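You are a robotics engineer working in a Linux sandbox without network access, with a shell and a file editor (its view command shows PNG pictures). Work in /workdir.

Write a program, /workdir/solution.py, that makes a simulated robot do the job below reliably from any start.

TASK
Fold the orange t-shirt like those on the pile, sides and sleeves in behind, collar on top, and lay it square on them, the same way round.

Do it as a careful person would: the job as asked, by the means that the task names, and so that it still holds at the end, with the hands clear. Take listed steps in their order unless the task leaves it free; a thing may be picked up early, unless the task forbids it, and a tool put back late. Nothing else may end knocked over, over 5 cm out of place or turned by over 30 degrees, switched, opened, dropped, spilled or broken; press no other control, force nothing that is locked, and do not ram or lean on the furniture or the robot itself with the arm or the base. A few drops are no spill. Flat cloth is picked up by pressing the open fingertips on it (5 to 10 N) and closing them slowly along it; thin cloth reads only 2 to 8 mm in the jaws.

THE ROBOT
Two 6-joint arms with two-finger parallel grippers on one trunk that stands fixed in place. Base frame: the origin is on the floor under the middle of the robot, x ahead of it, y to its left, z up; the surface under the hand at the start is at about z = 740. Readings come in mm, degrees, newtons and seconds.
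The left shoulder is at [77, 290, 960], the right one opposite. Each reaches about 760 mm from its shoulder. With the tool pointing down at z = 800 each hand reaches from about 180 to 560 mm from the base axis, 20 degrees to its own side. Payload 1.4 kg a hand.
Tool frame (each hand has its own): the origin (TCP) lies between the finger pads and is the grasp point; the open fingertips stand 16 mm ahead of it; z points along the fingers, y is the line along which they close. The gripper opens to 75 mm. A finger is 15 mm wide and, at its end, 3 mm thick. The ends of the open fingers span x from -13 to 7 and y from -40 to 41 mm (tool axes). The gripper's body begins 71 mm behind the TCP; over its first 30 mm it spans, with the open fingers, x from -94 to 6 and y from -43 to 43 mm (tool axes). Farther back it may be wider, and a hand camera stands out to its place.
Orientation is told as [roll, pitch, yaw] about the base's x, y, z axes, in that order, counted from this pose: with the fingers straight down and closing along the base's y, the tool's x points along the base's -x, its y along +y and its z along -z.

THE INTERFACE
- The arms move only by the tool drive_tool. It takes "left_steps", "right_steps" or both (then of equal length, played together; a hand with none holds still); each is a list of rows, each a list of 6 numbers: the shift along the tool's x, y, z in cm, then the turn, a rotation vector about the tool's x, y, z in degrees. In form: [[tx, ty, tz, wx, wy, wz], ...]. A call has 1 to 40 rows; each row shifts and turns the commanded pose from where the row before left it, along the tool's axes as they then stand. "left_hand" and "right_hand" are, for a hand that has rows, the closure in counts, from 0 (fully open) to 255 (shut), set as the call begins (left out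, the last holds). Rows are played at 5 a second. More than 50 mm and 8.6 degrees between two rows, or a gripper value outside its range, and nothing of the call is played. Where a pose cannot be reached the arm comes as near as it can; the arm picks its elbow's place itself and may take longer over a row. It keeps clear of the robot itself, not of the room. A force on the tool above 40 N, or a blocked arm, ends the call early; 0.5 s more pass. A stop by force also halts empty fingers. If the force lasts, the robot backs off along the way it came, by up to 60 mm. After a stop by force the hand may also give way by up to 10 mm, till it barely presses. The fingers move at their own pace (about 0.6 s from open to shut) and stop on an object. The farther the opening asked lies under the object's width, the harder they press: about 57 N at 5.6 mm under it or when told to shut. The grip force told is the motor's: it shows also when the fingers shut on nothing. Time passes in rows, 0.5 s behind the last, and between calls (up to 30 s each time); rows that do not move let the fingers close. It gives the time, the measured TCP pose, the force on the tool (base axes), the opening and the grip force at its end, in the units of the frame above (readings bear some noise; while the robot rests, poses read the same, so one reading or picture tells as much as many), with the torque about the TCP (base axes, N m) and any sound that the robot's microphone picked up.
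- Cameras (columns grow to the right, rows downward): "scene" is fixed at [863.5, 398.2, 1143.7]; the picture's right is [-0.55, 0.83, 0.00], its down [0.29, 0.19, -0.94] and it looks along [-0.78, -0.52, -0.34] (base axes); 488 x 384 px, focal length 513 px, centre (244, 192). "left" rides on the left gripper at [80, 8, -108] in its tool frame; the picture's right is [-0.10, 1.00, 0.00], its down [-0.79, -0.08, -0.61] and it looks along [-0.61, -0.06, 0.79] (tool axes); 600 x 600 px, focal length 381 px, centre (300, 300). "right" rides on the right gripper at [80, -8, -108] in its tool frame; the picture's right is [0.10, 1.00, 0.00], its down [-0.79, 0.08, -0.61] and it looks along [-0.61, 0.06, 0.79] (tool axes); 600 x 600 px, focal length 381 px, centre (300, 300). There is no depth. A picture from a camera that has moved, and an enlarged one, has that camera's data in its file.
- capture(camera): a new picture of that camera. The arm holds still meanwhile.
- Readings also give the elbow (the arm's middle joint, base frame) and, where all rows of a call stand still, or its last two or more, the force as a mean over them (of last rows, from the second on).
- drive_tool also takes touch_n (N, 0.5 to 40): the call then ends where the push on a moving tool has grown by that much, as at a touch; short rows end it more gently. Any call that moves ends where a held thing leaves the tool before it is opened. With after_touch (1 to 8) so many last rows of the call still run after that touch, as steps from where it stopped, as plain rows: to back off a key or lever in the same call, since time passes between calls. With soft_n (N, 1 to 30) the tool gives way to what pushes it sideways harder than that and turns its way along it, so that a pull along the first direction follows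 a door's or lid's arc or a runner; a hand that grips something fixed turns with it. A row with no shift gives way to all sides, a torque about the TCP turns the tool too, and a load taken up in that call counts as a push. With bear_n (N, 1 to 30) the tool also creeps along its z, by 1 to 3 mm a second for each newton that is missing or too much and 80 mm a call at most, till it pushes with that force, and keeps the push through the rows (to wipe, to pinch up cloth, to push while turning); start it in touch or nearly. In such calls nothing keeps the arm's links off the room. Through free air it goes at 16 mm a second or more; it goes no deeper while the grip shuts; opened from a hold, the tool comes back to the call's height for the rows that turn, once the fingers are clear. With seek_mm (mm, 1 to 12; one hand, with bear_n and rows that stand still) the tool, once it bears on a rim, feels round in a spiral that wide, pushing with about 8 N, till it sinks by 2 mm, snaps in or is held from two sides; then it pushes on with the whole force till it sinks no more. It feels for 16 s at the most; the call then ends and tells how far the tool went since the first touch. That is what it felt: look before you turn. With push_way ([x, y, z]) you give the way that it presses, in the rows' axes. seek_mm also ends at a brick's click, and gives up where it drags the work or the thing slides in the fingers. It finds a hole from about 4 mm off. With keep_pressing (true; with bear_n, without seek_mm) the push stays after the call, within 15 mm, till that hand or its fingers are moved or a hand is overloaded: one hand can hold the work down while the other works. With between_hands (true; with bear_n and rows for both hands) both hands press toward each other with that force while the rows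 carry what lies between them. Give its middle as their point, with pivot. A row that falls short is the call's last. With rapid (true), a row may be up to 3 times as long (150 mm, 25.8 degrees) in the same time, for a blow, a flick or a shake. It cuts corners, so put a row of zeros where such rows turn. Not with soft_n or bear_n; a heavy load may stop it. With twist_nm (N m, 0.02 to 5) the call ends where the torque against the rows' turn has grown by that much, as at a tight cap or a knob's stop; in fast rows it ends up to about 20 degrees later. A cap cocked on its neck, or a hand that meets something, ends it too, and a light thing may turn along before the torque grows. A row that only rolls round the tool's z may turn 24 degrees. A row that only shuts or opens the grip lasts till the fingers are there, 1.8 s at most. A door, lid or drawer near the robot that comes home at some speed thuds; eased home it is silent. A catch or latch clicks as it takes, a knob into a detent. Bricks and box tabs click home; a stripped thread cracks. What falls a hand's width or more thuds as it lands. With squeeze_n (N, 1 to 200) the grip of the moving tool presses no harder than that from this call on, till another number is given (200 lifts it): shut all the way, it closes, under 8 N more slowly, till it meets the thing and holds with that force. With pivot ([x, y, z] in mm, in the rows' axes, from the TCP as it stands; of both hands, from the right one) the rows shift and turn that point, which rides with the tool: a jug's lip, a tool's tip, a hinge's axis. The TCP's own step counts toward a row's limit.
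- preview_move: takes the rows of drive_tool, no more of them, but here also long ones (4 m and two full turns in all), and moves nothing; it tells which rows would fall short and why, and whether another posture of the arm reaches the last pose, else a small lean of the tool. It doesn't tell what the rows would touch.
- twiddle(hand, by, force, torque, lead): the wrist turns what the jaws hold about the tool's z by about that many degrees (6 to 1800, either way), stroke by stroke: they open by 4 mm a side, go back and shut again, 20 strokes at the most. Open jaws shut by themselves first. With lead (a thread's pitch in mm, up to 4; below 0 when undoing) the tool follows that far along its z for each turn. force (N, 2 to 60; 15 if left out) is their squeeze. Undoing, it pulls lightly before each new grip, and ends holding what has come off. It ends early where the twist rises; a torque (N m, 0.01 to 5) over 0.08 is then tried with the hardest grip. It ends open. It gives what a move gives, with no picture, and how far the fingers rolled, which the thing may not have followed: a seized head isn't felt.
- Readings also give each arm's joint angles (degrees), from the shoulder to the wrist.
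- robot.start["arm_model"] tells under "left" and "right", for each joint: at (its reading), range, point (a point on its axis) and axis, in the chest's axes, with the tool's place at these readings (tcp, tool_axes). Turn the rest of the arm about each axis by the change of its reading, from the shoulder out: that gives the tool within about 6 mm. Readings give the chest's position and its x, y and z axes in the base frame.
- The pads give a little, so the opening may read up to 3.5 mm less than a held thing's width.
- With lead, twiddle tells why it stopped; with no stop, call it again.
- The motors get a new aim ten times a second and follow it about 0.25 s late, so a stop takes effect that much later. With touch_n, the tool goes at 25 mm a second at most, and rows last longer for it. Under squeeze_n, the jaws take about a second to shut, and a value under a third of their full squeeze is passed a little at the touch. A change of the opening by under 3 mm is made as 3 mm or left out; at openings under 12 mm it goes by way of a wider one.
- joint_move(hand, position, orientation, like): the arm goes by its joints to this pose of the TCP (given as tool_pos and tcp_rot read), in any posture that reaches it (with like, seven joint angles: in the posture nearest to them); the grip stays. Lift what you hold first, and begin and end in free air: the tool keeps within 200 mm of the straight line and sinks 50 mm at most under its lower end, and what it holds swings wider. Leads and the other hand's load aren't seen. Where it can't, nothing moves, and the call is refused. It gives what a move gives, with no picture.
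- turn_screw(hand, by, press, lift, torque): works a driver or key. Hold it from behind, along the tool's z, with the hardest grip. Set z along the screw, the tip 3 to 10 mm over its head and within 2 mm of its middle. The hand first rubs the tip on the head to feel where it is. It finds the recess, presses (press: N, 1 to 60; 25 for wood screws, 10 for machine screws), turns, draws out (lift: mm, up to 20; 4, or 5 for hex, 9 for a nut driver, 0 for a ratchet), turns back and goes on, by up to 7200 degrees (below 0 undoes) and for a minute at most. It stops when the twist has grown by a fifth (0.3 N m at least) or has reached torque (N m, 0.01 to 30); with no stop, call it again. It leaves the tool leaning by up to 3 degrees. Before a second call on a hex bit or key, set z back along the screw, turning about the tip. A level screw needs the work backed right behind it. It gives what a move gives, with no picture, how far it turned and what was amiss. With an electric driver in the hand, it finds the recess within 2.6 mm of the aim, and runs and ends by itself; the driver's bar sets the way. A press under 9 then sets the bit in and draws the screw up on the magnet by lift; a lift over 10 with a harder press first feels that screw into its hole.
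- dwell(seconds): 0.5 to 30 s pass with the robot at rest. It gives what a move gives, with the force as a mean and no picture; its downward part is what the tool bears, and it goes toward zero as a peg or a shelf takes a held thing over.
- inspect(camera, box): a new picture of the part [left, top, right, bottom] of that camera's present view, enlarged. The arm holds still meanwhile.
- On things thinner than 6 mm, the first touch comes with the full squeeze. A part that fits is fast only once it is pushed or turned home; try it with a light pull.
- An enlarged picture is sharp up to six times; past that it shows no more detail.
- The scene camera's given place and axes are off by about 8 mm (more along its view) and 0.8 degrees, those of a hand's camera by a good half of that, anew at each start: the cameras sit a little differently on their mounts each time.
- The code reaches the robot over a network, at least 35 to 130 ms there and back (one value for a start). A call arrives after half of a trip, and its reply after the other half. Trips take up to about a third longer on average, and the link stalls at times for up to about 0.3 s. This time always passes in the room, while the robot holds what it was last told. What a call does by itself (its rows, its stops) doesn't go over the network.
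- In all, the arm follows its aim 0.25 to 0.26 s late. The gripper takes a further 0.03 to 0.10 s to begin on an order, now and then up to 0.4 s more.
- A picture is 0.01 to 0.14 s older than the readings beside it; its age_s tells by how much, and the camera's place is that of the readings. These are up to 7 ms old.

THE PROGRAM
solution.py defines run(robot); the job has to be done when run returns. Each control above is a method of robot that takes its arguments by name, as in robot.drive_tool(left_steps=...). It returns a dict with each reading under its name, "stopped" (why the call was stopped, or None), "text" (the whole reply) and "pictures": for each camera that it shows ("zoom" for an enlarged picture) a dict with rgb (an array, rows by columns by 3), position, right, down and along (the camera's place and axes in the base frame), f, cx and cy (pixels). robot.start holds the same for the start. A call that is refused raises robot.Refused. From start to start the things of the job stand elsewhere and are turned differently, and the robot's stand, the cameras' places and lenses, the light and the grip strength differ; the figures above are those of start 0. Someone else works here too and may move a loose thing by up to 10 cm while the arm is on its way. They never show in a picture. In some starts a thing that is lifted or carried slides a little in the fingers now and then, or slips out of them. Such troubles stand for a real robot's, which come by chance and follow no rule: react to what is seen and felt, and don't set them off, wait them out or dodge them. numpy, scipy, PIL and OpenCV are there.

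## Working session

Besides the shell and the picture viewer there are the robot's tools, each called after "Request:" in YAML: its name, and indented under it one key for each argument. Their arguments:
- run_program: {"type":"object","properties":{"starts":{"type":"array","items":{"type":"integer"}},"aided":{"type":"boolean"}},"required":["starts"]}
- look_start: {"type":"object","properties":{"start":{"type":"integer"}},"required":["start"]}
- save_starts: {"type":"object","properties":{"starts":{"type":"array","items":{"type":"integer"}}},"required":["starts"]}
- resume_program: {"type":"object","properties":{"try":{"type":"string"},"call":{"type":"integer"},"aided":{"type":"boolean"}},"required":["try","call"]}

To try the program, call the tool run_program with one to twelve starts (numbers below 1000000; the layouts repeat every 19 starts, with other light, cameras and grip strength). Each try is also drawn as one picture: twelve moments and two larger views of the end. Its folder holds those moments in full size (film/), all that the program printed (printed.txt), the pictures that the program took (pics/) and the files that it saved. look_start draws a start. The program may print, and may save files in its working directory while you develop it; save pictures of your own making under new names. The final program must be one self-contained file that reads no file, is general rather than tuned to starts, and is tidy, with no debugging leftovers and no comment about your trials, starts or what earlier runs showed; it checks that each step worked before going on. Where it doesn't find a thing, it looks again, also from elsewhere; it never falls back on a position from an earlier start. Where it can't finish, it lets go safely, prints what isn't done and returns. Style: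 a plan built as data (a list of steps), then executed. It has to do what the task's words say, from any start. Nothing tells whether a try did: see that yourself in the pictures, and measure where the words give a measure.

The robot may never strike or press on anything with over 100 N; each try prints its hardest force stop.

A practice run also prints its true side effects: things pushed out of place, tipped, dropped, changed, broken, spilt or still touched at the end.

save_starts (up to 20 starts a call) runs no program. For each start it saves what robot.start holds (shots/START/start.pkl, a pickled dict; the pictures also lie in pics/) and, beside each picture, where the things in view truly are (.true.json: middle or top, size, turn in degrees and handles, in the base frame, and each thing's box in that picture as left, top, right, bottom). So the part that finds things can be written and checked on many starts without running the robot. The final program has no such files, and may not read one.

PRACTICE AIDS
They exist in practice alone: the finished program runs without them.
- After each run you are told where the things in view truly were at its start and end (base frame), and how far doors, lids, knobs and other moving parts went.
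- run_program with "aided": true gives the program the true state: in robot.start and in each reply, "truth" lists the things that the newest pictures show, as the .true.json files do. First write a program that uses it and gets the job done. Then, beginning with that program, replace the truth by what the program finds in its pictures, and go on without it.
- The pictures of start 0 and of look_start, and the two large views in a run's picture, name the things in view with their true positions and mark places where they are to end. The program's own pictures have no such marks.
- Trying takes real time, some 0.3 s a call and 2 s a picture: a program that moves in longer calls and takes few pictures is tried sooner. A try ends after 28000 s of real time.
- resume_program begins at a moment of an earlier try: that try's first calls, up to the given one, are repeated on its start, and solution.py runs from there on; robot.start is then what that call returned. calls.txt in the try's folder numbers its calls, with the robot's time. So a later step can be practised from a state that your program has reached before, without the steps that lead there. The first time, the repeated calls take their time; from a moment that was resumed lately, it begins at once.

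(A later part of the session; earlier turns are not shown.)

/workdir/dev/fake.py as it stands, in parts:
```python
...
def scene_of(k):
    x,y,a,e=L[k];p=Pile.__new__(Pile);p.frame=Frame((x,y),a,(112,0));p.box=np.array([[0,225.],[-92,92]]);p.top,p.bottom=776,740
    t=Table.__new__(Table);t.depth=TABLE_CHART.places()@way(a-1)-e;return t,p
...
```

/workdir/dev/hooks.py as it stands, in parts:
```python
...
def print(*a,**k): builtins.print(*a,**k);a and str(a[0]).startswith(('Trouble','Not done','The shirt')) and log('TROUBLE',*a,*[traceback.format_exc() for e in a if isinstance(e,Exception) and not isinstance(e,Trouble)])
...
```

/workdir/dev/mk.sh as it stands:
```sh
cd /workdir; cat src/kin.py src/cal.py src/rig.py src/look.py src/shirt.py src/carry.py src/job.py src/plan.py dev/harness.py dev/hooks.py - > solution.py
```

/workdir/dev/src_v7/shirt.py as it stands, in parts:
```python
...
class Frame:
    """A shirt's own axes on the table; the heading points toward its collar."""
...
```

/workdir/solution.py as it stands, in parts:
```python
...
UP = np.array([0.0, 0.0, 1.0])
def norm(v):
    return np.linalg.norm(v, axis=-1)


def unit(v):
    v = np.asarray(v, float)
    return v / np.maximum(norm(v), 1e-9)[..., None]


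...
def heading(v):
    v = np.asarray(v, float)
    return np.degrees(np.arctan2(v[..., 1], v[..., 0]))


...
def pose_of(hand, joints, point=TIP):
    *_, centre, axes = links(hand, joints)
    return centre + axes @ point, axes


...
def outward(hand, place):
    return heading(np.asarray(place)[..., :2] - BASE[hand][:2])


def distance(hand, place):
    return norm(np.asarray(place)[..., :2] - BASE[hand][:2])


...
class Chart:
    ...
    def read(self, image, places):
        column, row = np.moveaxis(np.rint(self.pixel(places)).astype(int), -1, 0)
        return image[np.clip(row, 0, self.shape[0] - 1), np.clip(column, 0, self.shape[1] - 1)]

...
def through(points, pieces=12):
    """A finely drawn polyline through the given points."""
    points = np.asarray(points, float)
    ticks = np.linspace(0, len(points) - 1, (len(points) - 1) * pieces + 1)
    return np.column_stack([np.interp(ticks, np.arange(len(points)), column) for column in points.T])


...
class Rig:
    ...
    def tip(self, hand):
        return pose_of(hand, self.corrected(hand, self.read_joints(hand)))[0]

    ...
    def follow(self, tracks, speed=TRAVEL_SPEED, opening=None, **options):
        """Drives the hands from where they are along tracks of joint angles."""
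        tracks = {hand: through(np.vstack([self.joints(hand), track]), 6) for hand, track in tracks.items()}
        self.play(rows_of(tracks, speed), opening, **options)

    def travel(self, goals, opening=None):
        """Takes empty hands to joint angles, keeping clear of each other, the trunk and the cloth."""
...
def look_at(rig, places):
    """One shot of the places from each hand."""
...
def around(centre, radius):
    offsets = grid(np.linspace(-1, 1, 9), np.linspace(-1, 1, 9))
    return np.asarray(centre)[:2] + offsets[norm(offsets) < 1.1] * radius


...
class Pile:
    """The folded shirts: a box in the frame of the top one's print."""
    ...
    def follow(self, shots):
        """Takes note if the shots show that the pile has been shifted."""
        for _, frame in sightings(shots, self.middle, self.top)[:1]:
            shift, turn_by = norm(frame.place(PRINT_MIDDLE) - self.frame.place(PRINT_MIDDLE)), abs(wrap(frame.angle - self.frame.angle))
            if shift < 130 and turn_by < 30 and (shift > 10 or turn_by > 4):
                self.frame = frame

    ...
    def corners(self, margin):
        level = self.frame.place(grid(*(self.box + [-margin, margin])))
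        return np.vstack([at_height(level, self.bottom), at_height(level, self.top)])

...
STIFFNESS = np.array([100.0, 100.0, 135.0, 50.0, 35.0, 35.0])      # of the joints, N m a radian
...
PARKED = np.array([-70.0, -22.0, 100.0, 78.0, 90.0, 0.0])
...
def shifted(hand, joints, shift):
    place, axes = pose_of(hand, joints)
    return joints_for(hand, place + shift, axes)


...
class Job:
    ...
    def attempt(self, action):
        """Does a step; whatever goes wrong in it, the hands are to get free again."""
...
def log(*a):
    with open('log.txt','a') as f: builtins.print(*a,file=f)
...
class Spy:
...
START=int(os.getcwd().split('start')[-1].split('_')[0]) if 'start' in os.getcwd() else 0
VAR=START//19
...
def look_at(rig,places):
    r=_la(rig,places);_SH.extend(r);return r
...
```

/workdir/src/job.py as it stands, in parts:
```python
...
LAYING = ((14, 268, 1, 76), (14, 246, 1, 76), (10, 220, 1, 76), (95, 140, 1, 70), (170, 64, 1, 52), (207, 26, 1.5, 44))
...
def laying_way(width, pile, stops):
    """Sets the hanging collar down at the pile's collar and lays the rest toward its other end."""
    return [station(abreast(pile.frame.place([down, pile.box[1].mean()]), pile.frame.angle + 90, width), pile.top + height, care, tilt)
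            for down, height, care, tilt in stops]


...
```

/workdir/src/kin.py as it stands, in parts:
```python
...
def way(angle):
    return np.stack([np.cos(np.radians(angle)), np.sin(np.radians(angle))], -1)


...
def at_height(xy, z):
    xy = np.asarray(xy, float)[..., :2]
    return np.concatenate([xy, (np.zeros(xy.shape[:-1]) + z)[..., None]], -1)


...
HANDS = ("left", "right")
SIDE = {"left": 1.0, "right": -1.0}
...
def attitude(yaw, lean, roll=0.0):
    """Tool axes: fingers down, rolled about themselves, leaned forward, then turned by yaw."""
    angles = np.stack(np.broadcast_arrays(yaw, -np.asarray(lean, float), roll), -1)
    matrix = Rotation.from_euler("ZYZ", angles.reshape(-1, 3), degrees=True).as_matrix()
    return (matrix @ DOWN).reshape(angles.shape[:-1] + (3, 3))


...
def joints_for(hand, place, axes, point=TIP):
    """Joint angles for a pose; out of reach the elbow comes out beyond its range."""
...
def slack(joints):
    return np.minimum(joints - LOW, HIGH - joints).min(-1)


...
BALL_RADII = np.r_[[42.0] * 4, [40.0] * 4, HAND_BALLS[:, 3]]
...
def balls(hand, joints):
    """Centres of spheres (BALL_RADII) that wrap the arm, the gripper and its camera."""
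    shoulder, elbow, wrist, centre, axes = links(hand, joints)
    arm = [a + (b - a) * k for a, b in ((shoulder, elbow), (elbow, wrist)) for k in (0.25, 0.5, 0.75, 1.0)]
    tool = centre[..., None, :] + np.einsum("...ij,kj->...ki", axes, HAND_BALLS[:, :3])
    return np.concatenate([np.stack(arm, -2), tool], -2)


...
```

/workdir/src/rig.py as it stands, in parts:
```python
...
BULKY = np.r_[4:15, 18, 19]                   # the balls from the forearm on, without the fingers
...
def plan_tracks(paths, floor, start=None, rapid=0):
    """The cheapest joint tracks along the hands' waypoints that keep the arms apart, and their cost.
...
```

```bash
cd /workdir; for s in 0 19; do grep -E '^[0-9]+ real|PILE' runs/030_start$s/log.txt | grep -v '| l' | cut -c1-110 | sed 's/real [0-9]* sim [0-9.]* //' ; done | tail -62
```

```text
PILE [ 468.4 -340.4] 3.5 [  2.  224.5 -92.3  91.3] 775.5 table 740.1 WORK [470. 110.] 16.0
17  | r2 [ 471 -339  794   -5   31] miss [-1 -1  0] F [-1.  -0.1  1.6] w 75.0
18  | r2 [ 467 -339  780   -6   30] miss [ -9   0 -11] F [-0.6  0.4  5. ] w 75.0
19  | r3 [ 468 -338  776   -6   27] miss [10  0 -8] F [-7.4 -0.4 10.4] w 74.9
20  | r3 [ 489 -339  777   -6   27] miss [  9   3 -10] F [-5.6  0.2  9.3] w 75.0
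21  | r3 [ 513 -340  777   -6   28] miss [  4   5 -12] F [-6.6 -0.8  9. ] w 75.0
22  | r2 [ 529 -338  837   -6   31] miss [1 2 3] F [ 0.4  0.1 -1.1] w 75.0
PILE (75, 6, 31) [38.2 -2.6] 3.5 [  5.  226.5 -92.3  91. ]
27  | r2 [ 507 -341  796   -5   44] miss [ 3 -1 -2] F [-0.8 -0.1  0.9] w 75.0
28  | r2 [ 504 -341  779   -5   43] miss [ -8   0 -15] F [-3.   0.4  6.8] w 75.0
29  | r3 [ 495 -342  781   -5   45] miss [-19   0 -15] F [ 1.2 -0.1 -0.1] w 75.0
30  | r3 [ 476 -342  781   -5   45] miss [-19  -1 -14] F [ 1.8 -0.2  0.4] w 75.0
31  | r3 [ 455 -344  780   -5   45] miss [-18   0 -12] F [1.8 0.3 0.7] w 75.0
32  | r2 [ 451 -345  841   -5   44] miss [-1  0 -1] F [-0.4  0.9 -0.7] w 75.0
PILE (75, 6, 44) [-17.3  -1.3] 2.0 [  5.  223.5 -91.   90. ]
37  | r2 [ 491 -343  794   -5   55] miss [1 0 0] F [0.8 0.  0.8] w 75.0
38  | r2 [ 490 -343  780   -6   55] miss [-13   1 -15] F [-0.6  0.   4. ] w 75.0
39  | r3 [ 511 -343  780   -5   55] miss [-14   1 -16] F [-3.2 -0.8  4.3] w 75.0
40  | r3 [ 529 -344  780   -6   55] miss [-12   3 -18] F [-1.4 -0.2  3. ] w 75.0
41  | r3 [ 550 -343  780   -6   55] miss [-14   3 -19] F [-1.6 -0.1  4.2] w 75.0
42  | r2 [ 550 -340  843   -6   55] miss [ 1 -1 -2] F [-1.9 -0.8 -0.7] w 75.0
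PILE (75, 6, 55) [5.7 0.4] 2.0 [  5.  223.5 -91.   91.3]
47  | r2 [ 498 -346  798   -6   55] miss [ 0  2 -3] F [1.  0.3 0.5] w 0.0
48  | r2 [ 496 -344  780   -6   55] miss [-13   2 -15] F [ 0.2 -0.5  4. ] w 0.0
49  | r3 [ 478 -345  781   -6   55] miss [-14   1 -14] F [1.7 0.  0.9] w 0.0
50  | r3 [ 456 -345  780   -6   55] miss [-12   1 -13] F [0.9 0.9 2. ] w 0.0
51  | r3 [ 435 -345  780   -6   55] miss [-11   1 -12] F [1.4 0.8 1. ] w 0.0
52  | r2 [ 437 -345  845   -6   56] miss [ 0 -1 -3] F [-0.2  0.1 -1.1] w 0.0
PILE (0, 6, 55) [-2.   0.9] 2.0 [  4.5 223.5 -90.3  91.7]
PILE [ 466.7 -345.5] 3.5 [  2.5 225.  -92.7  92.3] 775.2 table 739.9 WORK [470. 110.] 16.0
17  | r2 [ 470 -346  793   -6   44] miss [-1  1  1] F [ 0.5 -0.9  1.4] w 75.0
18  | r3 [ 463 -345  776   -6   43] miss [-22   3 -23] F [-6.   1.1 14.5] w 74.7
19 stopped in row 3 (right hand): the force on the tool passed its limit at 40 N (the reading
20  | r3 [ 525 -340  833   -6   43] miss [ 3 -2  7] F [-0.9  1.1 -1.4] w 75.0 stops so far: 1
PILE (75, 12, 44) [11.4  1. ] 3.5 [  2.5 226.5 -92.7  92.3]
25  | r2 [ 476 -344  790   -6   54] miss [ 5 -1  4] F [0.1 0.9 1.5] w 75.0 stops so far: 1, t
26  | r3 [ 476 -344  775   -6   55] miss [-24   3 -26] F [-0.5  0.1  7. ] w 75.0 stops so far
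27  | r3 [ 458 -346  776   -6   55] miss [-25   3 -25] F [0.8 0.7 3.3] w 75.0 stops so far: 1
28  | r3 [ 437 -346  776   -6   54] miss [-23   2 -23] F [0.5 0.7 3.1] w 75.0 stops so far: 1
29  | r3 [ 416 -346  776   -6   54] miss [-21   2 -21] F [ 1.  -0.5  2.1] w 75.0 stops so far
30  | r3 [ 418 -349  837   -6   54] miss [3 1 4] F [ 0.2 -0.2 -1.1] w 75.0 stops so far: 1, t
PILE (75, 12, 55) [-0.8 -0. ] 3.5 [  3.5 226.  -91.   90.7]
35  | r1 [ 504 -354  774   -8   -8] miss [-79  16  19] F [ 3.4 -2.9 20.9] w 74.7 stops so far
36  | r2 [ 502 -355  772   -8   -9] miss [-78  16  -3] F [ 3.8 -3.7 26.1] w 74.7 stops so far
37  | r1 [ 502 -354  772   -7   -9] miss [-77  18  -3] F [ 4.1 -3.8 26.1] w 74.7 stops so far
38  | r1 [ 502 -354  772   -7   -9] miss [-77  21  -4] F [ 4.6 -5.2 27.1] w 74.7 stops so far
39  | r1 [ 502 -353  772   -7   -9] miss [-77  23  -4] F [ 4.6 -4.6 27.9] w 74.7 stops so far
40  | r2 [ 505 -353  776   -7   -8] miss [-83  23  50] F [ 1.7 -2.9 13. ] w 74.7 stops so far
PILE (75, 6, -30) [-0.1  1. ] 3.5 [  4.  226.  -91.3  91. ]
45  | r2 [ 479 -342  792   -6   43] miss [ 2 -2  3] F [0.2 0.7 1.1] w 0.0 stops so far: 1, th
46  | r2 [ 474 -341  778   -6   43] miss [ -7  -1 -11] F [-0.3 -0.5  3.2] w 0.0 stops so far:
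47  | r3 [ 462 -342  780   -6   44] miss [-15  -1 -11] F [1.8 0.4 0.7] w 0.0 stops so far: 1
48  | r3 [ 442 -343  780   -6   44] miss [-14  -1 -11] F [1.2 0.5 1.1] w 0.0 stops so far: 1
49  | r3 [ 420 -346  780   -6   44] miss [-13   0 -10] F [ 3.  -0.2  0.3] w 0.0 stops so far
50  | r2 [ 417 -344  838   -6   44] miss [ 3 -3  3] F [-0.8  0.4 -0.9] w 0.0 stops so far: 1
PILE (0, 6, 44) [-19.8   0.4] 3.5 [  3.5 222.  -91.3  91.7]
```

```bash
cd /workdir; sh dev/mk.sh </dev/null; cat > dev/t30.py <<'E'
from fake import *
h='right'
for z in (782,760):
  print('z',z)
  for roll in (0,30,60,90,114):
    o=[]
    for d in (560,600,620,640,660,680,700,720,740,760):
        ls=np.arange(-20,90);q=joints_for(h,np.array([60+d,-300,z]),attitude(0,ls,roll));ok=slack(q)>2
        b=balls(h,q)[:,BULKY];ok&=(b[...,2]-BALL_RADII[BULKY]).min(1)>745
        o.append(f'{d}:{ls[ok].min() if ok.any() else None}')
    print(roll,*o)
E
cd dev; python3 t30.py; cat ../shots/1/pics/*.true.json | tr '{' '\n' | grep -v orange | grep name | cut -c1-400 | head;  cat ../shots/0/pics/*.true.json | tr '{' '\n' | grep name | cut -c1-400 | head -4
```

```text
z 782
0 560:18 600:27 620:31 640:36 660:41 680:45 700:51 720:57 740:None 760:None
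30 560:17 600:26 620:30 640:35 660:39 680:44 700:50 720:56 740:63 760:None
60 560:13 600:22 620:27 640:31 660:36 680:41 700:47 720:53 740:60 760:70
90 560:8 600:17 620:22 640:26 660:31 680:36 700:42 720:48 740:55 760:66
114 560:4 600:13 620:17 640:22 660:27 680:32 700:37 720:43 740:51 760:None
z 760
0 560:18 600:26 620:31 640:35 660:40 680:45 700:51 720:None 740:None 760:None
30 560:16 600:25 620:30 640:34 660:39 680:44 700:50 720:56 740:None 760:None
60 560:13 600:22 620:26 640:31 660:36 680:41 700:47 720:53 740:61 760:None
90 560:8 600:17 620:21 640:26 660:31 680:36 700:42 720:48 740:56 760:None
114 560:3 600:12 620:17 640:21 660:26 680:32 700:37 720:44 740:None 760:None
"name": "orange t-shirt", "centre": [498.0, 46.0, 766.0], "corners": [[437.0, -34.0, 771.0], [599.0, -43.0, 747.0], [529.0, 156.0, 748.0], [385.0, 79.0, 745.0]], "top_z": 813.0, "own_corners": [[516.0, 40.0, 741.0], [480.0, 96.0, 741.0], [457.0, 132.0, 745.0], [565.0, -26.0, 741.0]], "lies_open": 0.24, "neck": [494.0, 161.0, 741.0], "box": [139, 217, 339, 379]}, 
"name": "folded orange t-shirt", "centre": [463.0, -353.0, 771.0], "size": [189.0, 229.0, 21.0], "yaw": -89.0, "tilt": 0, "foot_top_z": [761.0, 782.0]}, 
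"name": "folded orange t-shirt", "centre": [461.0, -350.0, 750.0], "size": [189.0, 229.0, 21.0], "yaw": -91.0, "tilt": 0, "foot_top_z": [738.0, 762.0], "box": [0, 352, 7, 368]}]}
"name": "orange t-shirt", "centre": [498.0, 46.0, 766.0], "corners": [[437.0, -34.0, 771.0], [599.0, -43.0, 747.0], [529.0, 156.0, 748.0], [385.0, 79.0, 745.0]], "top_z": 813.0, "own_corners": [[516.0, 40.0, 741.0], [480.0, 96.0, 741.0], [457.0, 132.0, 745.0], [565.0, -26.0, 741.0]], "lies_open": 0.24, "neck": [494.0, 161.0, 741.0], "box": [322, 205, 551, 364]}, 
```

```bash
cd /workdir; cat > dev/e36.py <<'E'
def bearing(hand,joints,force):
    slopes=(pose_of(hand,joints+np.eye(6)*0.1)[0]-pose_of(hand,joints)[0])/math.radians(0.1)/1000
    return joints+np.degrees(slopes@force/STIFFNESS)
def least_lean(h,pts,roll,yaw=None):
    for l in range(0,80):
        q=np.array([joints_for(h,p,attitude(outward(h,p) if yaw is None else yaw,l,roll)) for p in pts])
        if slack(q).min()>3: return l,q
def truth(job): return [(t['centre'],t['yaw'],t['tilt']) for t in job.rig.robot.last2 if t['name'].startswith('folded')]
_n=Spy.note
def note(s,r):
    _n(s,r)
    if r.get('truth'): s.last2=r['truth']
Spy.note=note
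def relook(job,what):
    p=job.pile;m=p.middle;job.pile=p=Pile(look_at(job.rig,around(p.middle,190)),p.middle,job.table,job.z);log('PILE',what,p.middle-m,p.frame.angle,truth(job))
def run(robot):
    job=Job(robot);job.attempt(Job.survey);rig=job.rig;h='right';home=job.pile
    A=(26,0,0,8);B=(55,90,0,8);B2=(55,112,0,8);C=(38,90,60,8);B3=(55,90,0,14);B4=(55,-90,0,5);C2=(30,90,50,12);B5=(80,90,0,10)
    tests=[(B,C),(C,B2),(B2,A),(B3,C2),(B4,B5),(A,B3)][(VAR%3)*2+(START%19==4)]
    for inset,roll,op,N in tests:
        p=job.pile;c=p.corners(3)[:4,:2];c=c[distance(h,c).argmin()];d=unit(c-p.middle);a=c-inset*d;b=a+70*d
        l,t=least_lean(h,[np.r_[a,job.z+41]],roll)
        ax=attitude(outward(h,a),l,roll);off=ax[:,1]*np.sign(ax[2,1])*op/2
        t=np.array([joints_for(h,np.r_[q,job.z+z]-off,ax) for q,z in((a,100),(a,41),(b,41),(b,100))]);log('TEST',inset,roll,op,N,'lean',l,distance(h,a))
        rig.travel({'left':PARKED,h:t[0]},op)
        rig.follow({h:shifted(h,t[1],12*UP)[None]})
        try:
            rig.follow({h:bearing(h,t[1],-N*UP)[None]},100)
            F=np.r_[d*(1+0.45*N),-N]
            qs=np.array([bearing(h,q,F) for q in through(t[1:3],8)[1:]])
            for k in range(4):
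                rig.follow({h:qs[2*k:2*k+2]},40)
                if rig.tip(h)[2]+off[2]<job.z+28: break
        except Trouble as e: print('Trouble',e)
        rig.follow({h:t[[3]]})
        relook(job,'drag')
        p=job.pile
        if norm(p.middle-home.middle)>20:
            i=distance(h,p.corners(3)[:4]).argmin();c,e=p.corners(3)[i,:2],home.corners(3)[i,:2];d=unit(home.middle-e)
            pts=[np.r_[c-12*d,job.z+90],np.r_[c-12*d,job.z+14],np.r_[c+30*d,job.z+14],np.r_[e+39*d,job.z+14],np.r_[e-12*d,job.z+16],np.r_[e-12*d,job.z+90]]
            l,t=least_lean(h,pts,0,heading(d));log('PUSH lean',l)
            rig.travel({'left':PARKED,h:t[0]},75)
            try:
                rig.follow({h:t[[1]]},100);rig.follow({h:t[[2]]},60);rig.follow({h:t[[3]]},60)
            except Trouble as e: print('Trouble',e)
            rig.follow({h:t[[4,5]]})
            relook(job,'push');log('HOME',job.pile.middle-home.middle)
E
sh dev/mk.sh < dev/e36.py; python3 -c "import ast;ast.parse(open('solution.py').read())"
```

```text
(no output)
```

Request:
run_program:
  starts: [1,4,20,23,39,42]
  aided: true

```text
start 1: the program crashed; ended at 58 s after 31 calls; force stops 0; side effects: none; picture: runs/036_start1/film.png
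truly, at the start (base frame, mm): orange t-shirt middle [482.0, 164.0, 766.0], its own corners (two of the hem, then the upper outer ends) [[495.0, 178.0, 741.0], [429.0, 169.0, 741.0], [387.0, 162.0, 745.0], [576.0, 196.0, 741.0]], the middle of its top edge [376.0, 208.0, 741.0], 24% lying open
truly, at the end (base frame, mm): orange t-shirt middle [482.0, 164.0, 766.0], its own corners (two of the hem, then the upper outer ends) [[495.0, 178.0, 741.0], [429.0, 169.0, 741.0], [387.0, 162.0, 745.0], [576.0, 196.0, 741.0]], the middle of its top edge [376.0, 208.0, 741.0], 24% lying open
Traceback (most recent call last):
  File "solution.py", line 1878, in run
    relook(job,'push');log('HOME',job.pile.middle-home.middle)
    ~~~~~~^^^^^^^^^^^^
  File "solution.py", line 1846, in relook
    p=job.pile;m=p.middle;job.pile=p=Pile(look_at(job.rig,around(p.middle,190)),p.middle,job.table,job.z);log('PILE',what,p.middle-m,p.frame.angle,truth(job))
                                     ~~~~^^^^^^^^^^^^^^^^^^^^^^^^^^^^^^^^^^^^^^^^^^^^^^^^^^^^^^^^^^^^^^^^
  File "solution.py", line 1001, in __init__
    raise Trouble("this cloth is not folded")
<run_path>.Trouble: this cloth is not folded

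start 4: the program ran to its end; ended at 90 s after 50 calls; force stops 0; side effects: none; picture: runs/036_start4/film.png
truly, at the start (base frame, mm): orange t-shirt middle [513.0, 196.0, 766.0], its own corners (two of the hem, then the upper outer ends) [[531.0, 201.0, 741.0], [470.0, 228.0, 741.0], [432.0, 245.0, 745.0], [609.0, 174.0, 741.0]], the middle of its top edge [446.0, 290.0, 741.0], 24% lying open
truly, at the end (base frame, mm): orange t-shirt middle [513.0, 196.0, 766.0], its own corners (two of the hem, then the upper outer ends) [[531.0, 201.0, 741.0], [470.0, 228.0, 741.0], [432.0, 245.0, 745.0], [609.0, 174.0, 741.0]], the middle of its top edge [446.0, 290.0, 741.0], 24% lying open

start 20: the program ran to its end; ended at 74 s after 39 calls; force stops 0; side effects: none; picture: runs/036_start20/film.png
truly, at the start (base frame, mm): orange t-shirt middle [482.0, 164.0, 766.0], its own corners (two of the hem, then the upper outer ends) [[495.0, 178.0, 741.0], [429.0, 169.0, 741.0], [387.0, 162.0, 745.0], [576.0, 196.0, 741.0]], the middle of its top edge [376.0, 208.0, 741.0], 24% lying open
truly, at the end (base frame, mm): orange t-shirt middle [482.0, 164.0, 766.0], its own corners (two of the hem, then the upper outer ends) [[495.0, 178.0, 741.0], [429.0, 169.0, 741.0], [387.0, 162.0, 745.0], [576.0, 196.0, 741.0]], the middle of its top edge [376.0, 208.0, 741.0], 24% lying open

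start 23: the program crashed; ended at 96 s after 47 calls; force stops 0; side effects: none; picture: runs/036_start23/film.png
truly, at the start (base frame, mm): orange t-shirt middle [513.0, 196.0, 766.0], its own corners (two of the hem, then the upper outer ends) [[531.0, 201.0, 741.0], [470.0, 229.0, 741.0], [432.0, 245.0, 745.0], [609.0, 174.0, 741.0]], the middle of its top edge [446.0, 290.0, 741.0], 24% lying open
truly, at the end (base frame, mm): orange t-shirt middle [513.0, 196.0, 766.0], its own corners (two of the hem, then the upper outer ends) [[531.0, 201.0, 741.0], [470.0, 229.0, 741.0], [432.0, 245.0, 745.0], [609.0, 174.0, 741.0]], the middle of its top edge [446.0, 290.0, 741.0], 24% lying open
Traceback (most recent call last):
  File "solution.py", line 1878, in run
    relook(job,'push');log('HOME',job.pile.middle-home.middle)
    ~~~~~~^^^^^^^^^^^^
  File "solution.py", line 1846, in relook
    p=job.pile;m=p.middle;job.pile=p=Pile(look_at(job.rig,around(p.middle,190)),p.middle,job.table,job.z);log('PILE',what,p.middle-m,p.frame.angle,truth(job))
                                     ~~~~^^^^^^^^^^^^^^^^^^^^^^^^^^^^^^^^^^^^^^^^^^^^^^^^^^^^^^^^^^^^^^^^
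  File "solution.py", line 1001, in __init__
    raise Trouble("this cloth is not folded")
<run_path>.Trouble: this cloth is not folded

start 39: the program ran to its end; ended at 101 s after 50 calls; force stops 0; side effects: none; picture: runs/036_start39/film.png
truly, at the start (base frame, mm): orange t-shirt middle [482.0, 164.0, 766.0], its own corners (two of the hem, then the upper outer ends) [[495.0, 178.0, 741.0], [429.0, 169.0, 741.0], [387.0, 162.0, 745.0], [576.0, 196.0, 741.0]], the middle of its top edge [376.0, 208.0, 741.0], 24% lying open
truly, at the end (base frame, mm): orange t-shirt middle [482.0, 164.0, 766.0], its own corners (two of the hem, then the upper outer ends) [[495.0, 178.0, 741.0], [429.0, 169.0, 741.0], [387.0, 162.0, 745.0], [576.0, 196.0, 741.0]], the middle of its top edge [376.0, 208.0, 741.0], 24% lying open

start 42: the program crashed; ended at 76 s after 40 calls; force stops 0; side effects: none; picture: runs/036_start42/film.png
truly, at the start (base frame, mm): orange t-shirt middle [513.0, 196.0, 766.0], its own corners (two of the hem, then the upper outer ends) [[531.0, 201.0, 741.0], [470.0, 229.0, 741.0], [432.0, 245.0, 745.0], [609.0, 174.0, 741.0]], the middle of its top edge [446.0, 290.0, 741.0], 24% lying open
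truly, at the end (base frame, mm): orange t-shirt middle [513.0, 196.0, 766.0], its own corners (two of the hem, then the upper outer ends) [[531.0, 201.0, 741.0], [470.0, 229.0, 741.0], [432.0, 245.0, 745.0], [609.0, 174.0, 741.0]], the middle of its top edge [446.0, 290.0, 741.0], 24% lying open
Traceback (most recent call last):
  File "solution.py", line 1878, in run
    relook(job,'push');log('HOME',job.pile.middle-home.middle)
    ~~~~~~^^^^^^^^^^^^
  File "solution.py", line 1846, in relook
    p=job.pile;m=p.middle;job.pile=p=Pile(look_at(job.rig,around(p.middle,190)),p.middle,job.table,job.z);log('PILE',what,p.middle-m,p.frame.angle,truth(job))
                                     ~~~~^^^^^^^^^^^^^^^^^^^^^^^^^^^^^^^^^^^^^^^^^^^^^^^^^^^^^^^^^^^^^^^^
  File "solution.py", line 1001, in __init__
    raise Trouble("this cloth is not folded")
<run_path>.Trouble: this cloth is not folded
```

```bash
cd /workdir; for d in runs/036_start*; do echo $d; grep -E 'PILE|TEST|PUSH|HOME|TROUBLE' $d/log.txt | cut -c1-150; done
```

```text
runs/036_start1
PILE [ 777.9 -134.7] 47.0 [  5.  221.5 -90.7  89.3] 777.0 table 740.5 WORK [500. 150.] 16.0
TEST 55 90 0 8 lean 28 647.1956695403893
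PILE drag [-61.2 -12.3] 47.5 []
PUSH lean 34
runs/036_start20
PILE [ 784.  -136.5] 47.0 [  1.5 219.5 -95.   87.3] 777.9 table 740.3 WORK [500. 150.] 16.0
TEST 55 112 0 8 lean 25 651.4017047034569
PILE drag [-69.9 -12.9] 49.5 []
PUSH lean 35
PILE push [62.3 13.8] 46.0 []
HOME [-7.5  0.9]
TEST 26 0 0 8 lean 30 611.4936063039482
PILE drag [2.  2.2] 47.0 []
runs/036_start23
PILE [ 780.6 -143.4] 47.0 [  3.  226.5 -93.3  93. ] 775.2 table 740.2 WORK [500. 150.] 16.0
TEST 55 90 0 14 lean 27 643.1707278905569
PILE drag [-59.3  -8.9] 47.0 []
PUSH lean 33
PILE push [42.6 25.2] 55.0 []
HOME [-16.7  16.3]
TEST 30 90 50 12 lean 17 600.6077210769475
PILE drag [-2.2 -0.2] 56.0 [([781.0, -119.0, 771.0], -35.0, 0)]
PUSH lean 33
runs/036_start39
PILE [ 775.  -138.7] 47.0 [  5.5 224.  -90.   90.7] 775.2 table 739.1 WORK [500. 150.] 16.0
TEST 55 -90 0 5 lean 27 642.4275305401488
PILE drag [-60.4 -10. ] 46.0 []
PUSH lean 32
PILE push [52.1 17.7] 51.5 []
HOME [-8.4  7.7]
TEST 80 90 0 10 lean 30 655.7541965007251
PILE drag [-66.1 -18.8] 52.5 []
PUSH lean 32
PILE push [68.9 12.8] 52.0 []
HOME [-5.6  1.8]
runs/036_start4
PILE [ 777.8 -137.4] 47.0 [  4.  222.  -90.7  91. ] 776.9 table 739.5 WORK [500. 150.] 16.0
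TEST 38 90 60 8 lean 24 628.4688007963974
PILE drag [-62.8 -11.8] 47.0 []
PUSH lean 33
PILE push [50.4 23.8] 53.5 []
HOME [-12.4  12. ]
TEST 55 112 0 8 lean 20 629.1240702578473
PILE drag [-60.8 -18.6] 55.0 []
PUSH lean 33
PILE push [57.1  7.2] 49.5 []
HOME [-16.1   0.6]
runs/036_start42
PILE [ 779.  -144.2] 47.0 [  2.  226.5 -93.7  93.7] 774.1 table 739.1 WORK [500. 150.] 16.0
TEST 26 0 0 8 lean 30 611.8521362882414
PILE drag [-4.2  3.8] 46.0 []
TEST 55 90 0 14 lean 26 639.7249302773747
PILE drag [-59.1  -5.7] 47.0 []
PUSH lean 32
```

```bash
cd /workdir; python3 - <<'E'
import cv2,glob,numpy as np
ims=[]
for s in (1,23,42,4,20,39):
    f=sorted(glob.glob(f'runs/036_start{s}/shot_*.png'))[-2:]
    ims+=[cv2.resize(cv2.imread(x)[:330],(450,248)) for x in f]
cv2.imwrite('pics/a.png',np.vstack([np.hstack(ims[i:i+4]) for i in range(0,12,4)]))
E
for s in 1 42; do grep -A12 PUSH runs/036_start$s/log.txt | cut -c1-150| sed 's/real [0-9]* sim [0-9.]* //'; done; grep -A9 TEST runs/036_start39/log.txt | cut -c1-150| sed 's/real [0-9]* sim [0-9.]* //' | head -10
```

```text
PUSH lean 34
24  | l26 [ 133  497 1063   70   24] miss [-2  0 -1] F [0.9 0.4 1.5] w 74.8 | r26 [ 560 -169  832    7   34] miss [ 0 -1 -1] F [ 0.8 
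25  | r4 [ 561 -169  755    7   34] miss [ 0 -1 -1] F [-0.1  0.3  0.5] w 74.8
26  | r4 [ 602 -162  757    7   34] miss [ 1 -2 -2] F [-2.8  0.1  1.4] w 74.8
27  | r7 [ 672 -147  761    7   34] miss [ 0 -1 -6] F [-5.  -1.3  0.8] w 74.8
28  | r3 [ 624 -155  826    7   33] miss [-2  1  4] F [ 2.9  0.5 -1.3] w 74.8
29  | l19 [ 397  181 1282   62  -44] miss [-3 -2  0] F [-1.  -0.2 -3.3] w 74.8 | r19 [ 373  -68 1246  158  -47] miss [-1  0 -1] F [-0
PUSH lean 32
33  | l19 [ 134  499 1063   70   25] miss [-2 -2 -2] F [ 0.5 -0.5  1.2] w 75.1 | r19 [ 552 -164  833    7   32] miss [ 1 -2 -3] F [0
34  | r4 [ 551 -165  757    7   32] miss [ 2 -1 -3] F [ 0.2 -0.3  0.1] w 74.7
35  | r4 [ 594 -159  755    6   32] miss [ 1 -2 -1] F [-3.4 -0.6  0.3] w 74.7
36  | r7 [ 674 -154  773    7   34] miss [ -5  -4 -19] F [-5.5 -1.2  2.9] w 74.7
37  | r3 [ 627 -163  843    7   34] miss [ -9  -1 -14] F [ 1.2 -0.3  0.6] w 74.7
38  | l17 [ 399  156 1236   97  -48] miss [ 0 -1  2] F [-0.7  1.5  0.2] w 75.1 | r17 [ 391 -260 1303 -128  -50] miss [ 4 -2 -6] F [-
TEST 55 -90 0 5 lean 27 642.4275305401488
13  | l31 [ 132  497 1064   70   25] miss [ 0  0 -3] F [1.2 0.4 1. ] w 0.0 | r31 [ 648 -156  781  -77   -1] miss [34  6 57] F [0.  0.
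14  | r2 [ 682 -151  785  -77    0] miss [3 1 7] F [1.1 0.4 0.3] w 0.0
15  | r2 [ 683 -150  778  -77    0] miss [ -9  -3 -23] F [ 1.4 -0.1  3.8] w 0.0
16  | r3 [ 682 -150  778  -77    0] miss [-26  -4 -28] F [4.5 0.3 3.2] w 0.0
17  | r2 [ 668 -151  778  -77    0] miss [-28  -5 -28] F [4.9 0.9 3.1] w 0.0
18  | r3 [ 648 -153  778  -77    0] miss [-28  -5 -27] F [4.3 0.1 2. ] w 0.0
19  | r4 [ 623 -157  778  -77    0] miss [-27  -5 -25] F [3.2 0.9 2.9] w 0.0
20  | r3 [ 616 -159  837  -77   -1] miss [0 0 2] F [ 0.   0.2 -0.8] w 0.0
21  | l29 [ 392   13 1264 -167  -45] miss [ 0 -1  2] F [ 0.2 -0.2  1.2] w 75.0 | r29 [ 462 -240 1247 -118  -40] miss [ 0  0 -2] F [1.
```

View /workdir/pics/a.png

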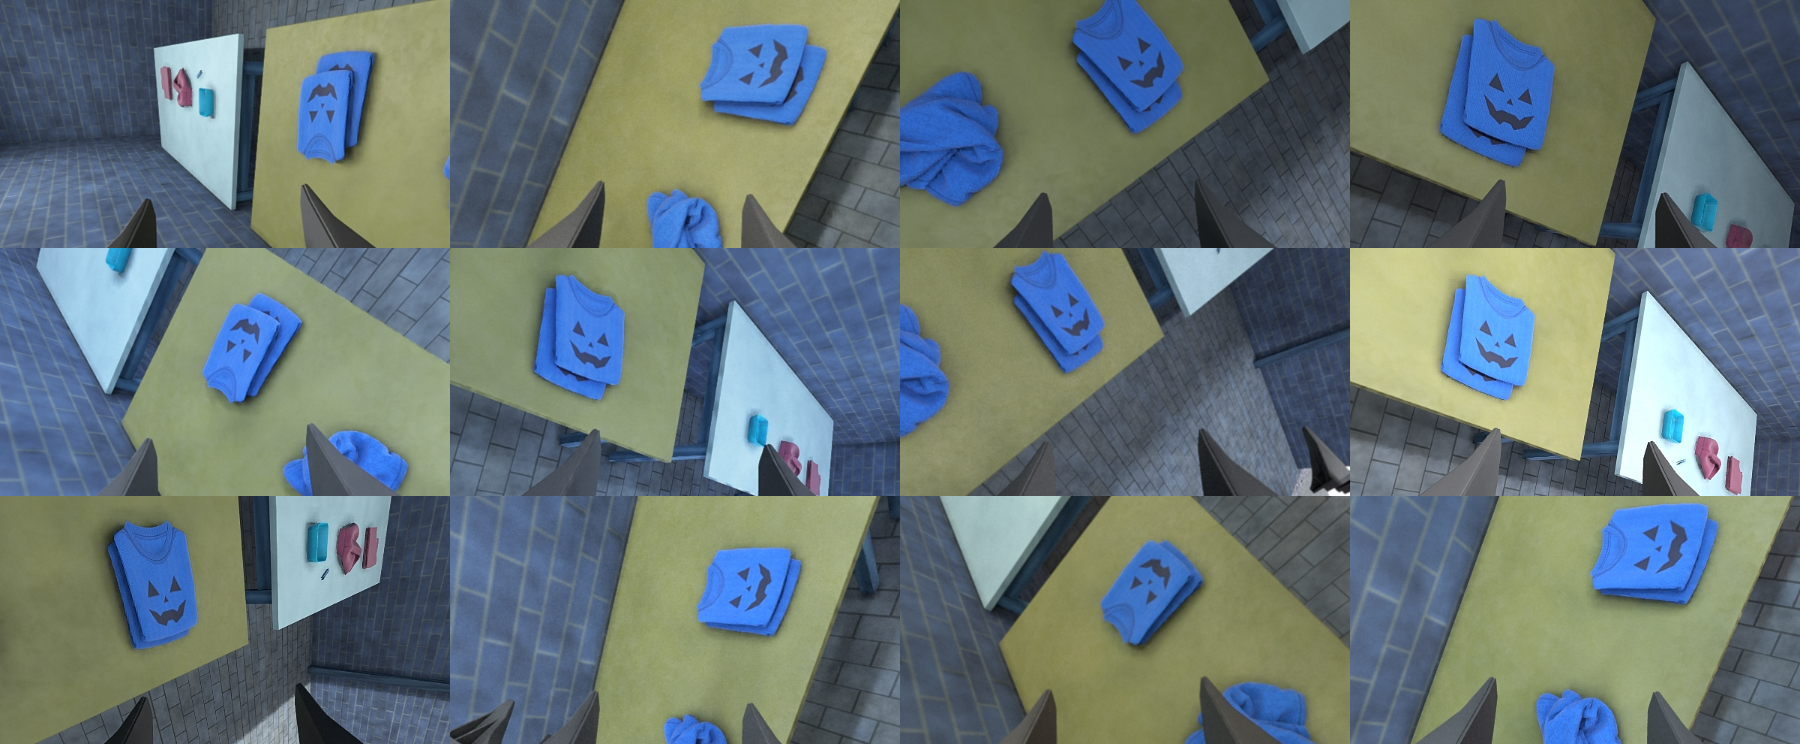

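```bash
cd /workdir; python3 - <<'E'
import cv2,glob,numpy as np
ims=[]
for s,k in ((1,0),(23,0),(42,1),(4,0),(20,0),(39,0)):
    f=sorted(glob.glob(f'runs/036_start{s}/shot_*.png'))[10+2*k:12+2*k]
    ims+=[cv2.resize(cv2.imread(x)[:330,:,::-1],(450,248)) for x in f]
cv2.imwrite('pics/a.png',np.vstack([np.hstack(ims[i:i+4]) for i in range(0,12,4)]))
E
```

```text
(no output)
```

View /workdir/pics/a.png

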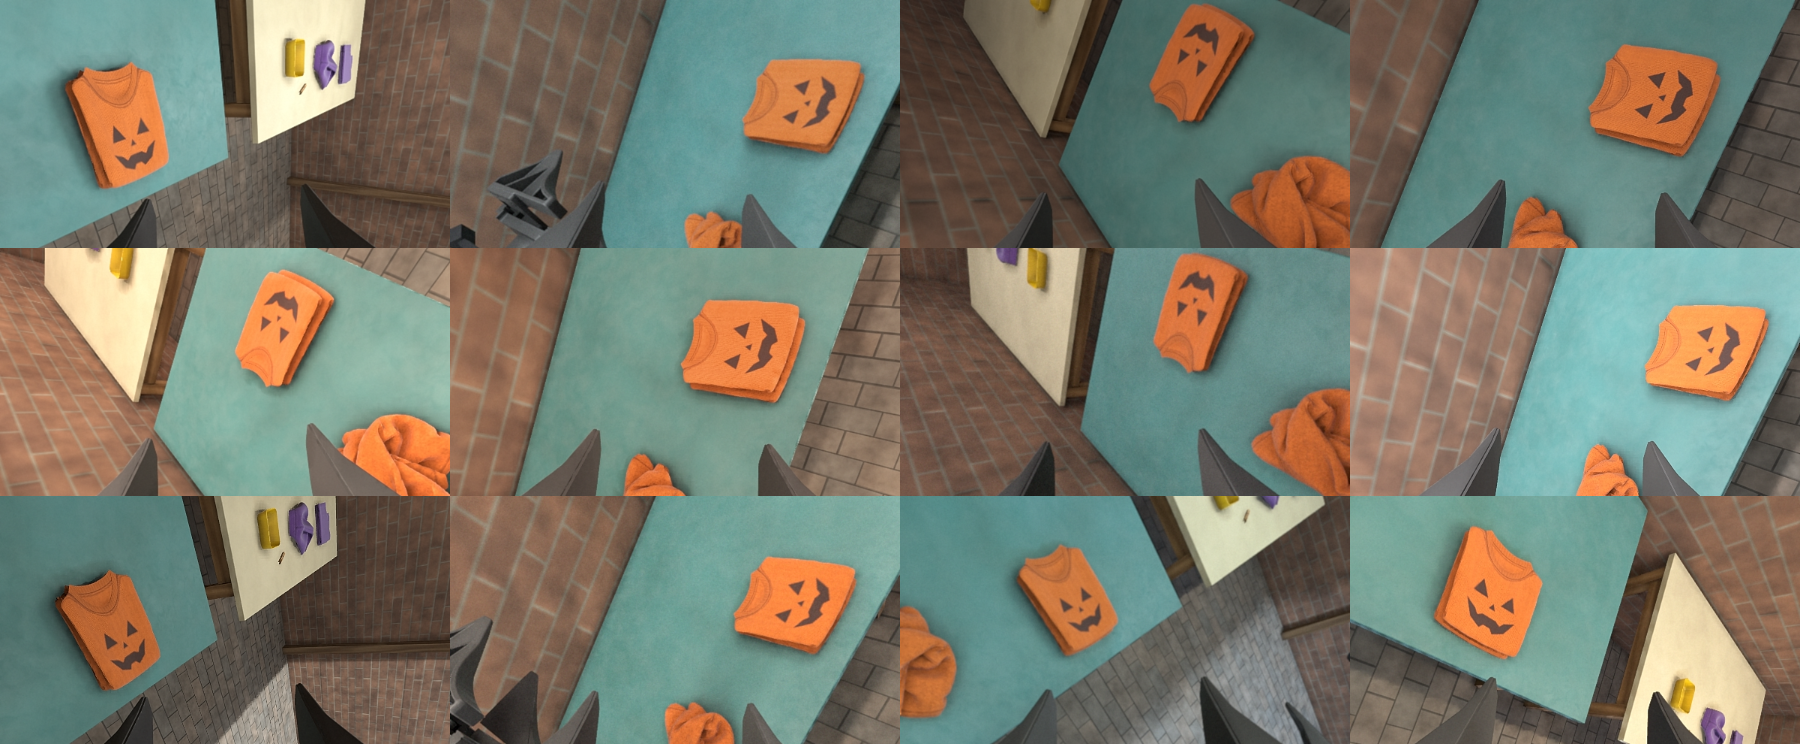

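```bash
cd /workdir
sh dev/mk.sh </dev/null; cat > dev/t31.py <<'E'
from fake import *
import sys,copy
def lay_cost(p):
    st=laying_way(100,p,LAYING)
    try:
        st=np.array(st)
        half = at_height(way(st[:, 3]) * st[:, 4:5], st[:, 5]) / 2
        paths = {hand: np.c_[st[:, :3] + SIDE[hand] * half, st[:, [3, 6, 7]]] for hand in HANDS}
        return '%3.0f'%plan_tracks(paths,p.floor)[1]
    except Trouble as e: return ' '+str(e)[4]+'.'
t,p=scene_of(11)
for ang,xs,ys in ((-44,range(280,521,40),range(-100,-441,-40)),(-22,range(320,561,40),range(-220,-441,-40)),(46,range(560,721,30),range(120,-241,-40))):
    print('heading',ang,'y',*ys)
    for x in xs:
        o=[]
        for y in ys:
            p.frame=Frame((x,y),ang,(112,0));o.append(lay_cost(p))
        print(x,*o,flush=True)
E
cd dev; time python3 t31.py
```

```text
heading -44 y -100 -140 -180 -220 -260 -300 -340 -380 -420
280  r.  r.  r.  r.  r.  r.  r.  r.  l.
320  12  11  12  12  12  12  13  l.  l.
360   7   7   7   8   8   8   9  l.  l.
400   6   7   7   7   7   8  l.  l.  l.
440   7   7   7   8   8  l.  l.  l.  l.
480   8   8   8   9  l.  l.  l.  l.  l.
520   9   8   9  l.  l.  l.  l.  l.  l.
heading -22 y -220 -260 -300 -340 -380 -420
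320   8   8   8   7   6  l.
360   6   6   6   6   7  l.
400   5   5   6   7  l.  l.
440   6   6   6  l.  l.  l.
480   6   7  l.  l.  l.  l.
520   7  l.  l.  l.  l.  l.
560  l.  l.  l.  l.  l.  l.
heading 46 y 120 80 40 0 -40 -80 -120 -160 -200 -240
560  11  10  10  11  11  11  11  13  14  16
590  12  11  10  11  12  13  13  15  16  18
620  r.  15  13  13  13  13  14  16  17  18
650  r.  r.  r.  14  14  14  15  16  17  20
680  r.  r.  r.  r.  21  15  18  17  18  24
710  r.  r.  r.  r.  r.  r.  36  25  43  l.
real	0m45.153s
user	0m36.222s
sys	0m9.065s
```

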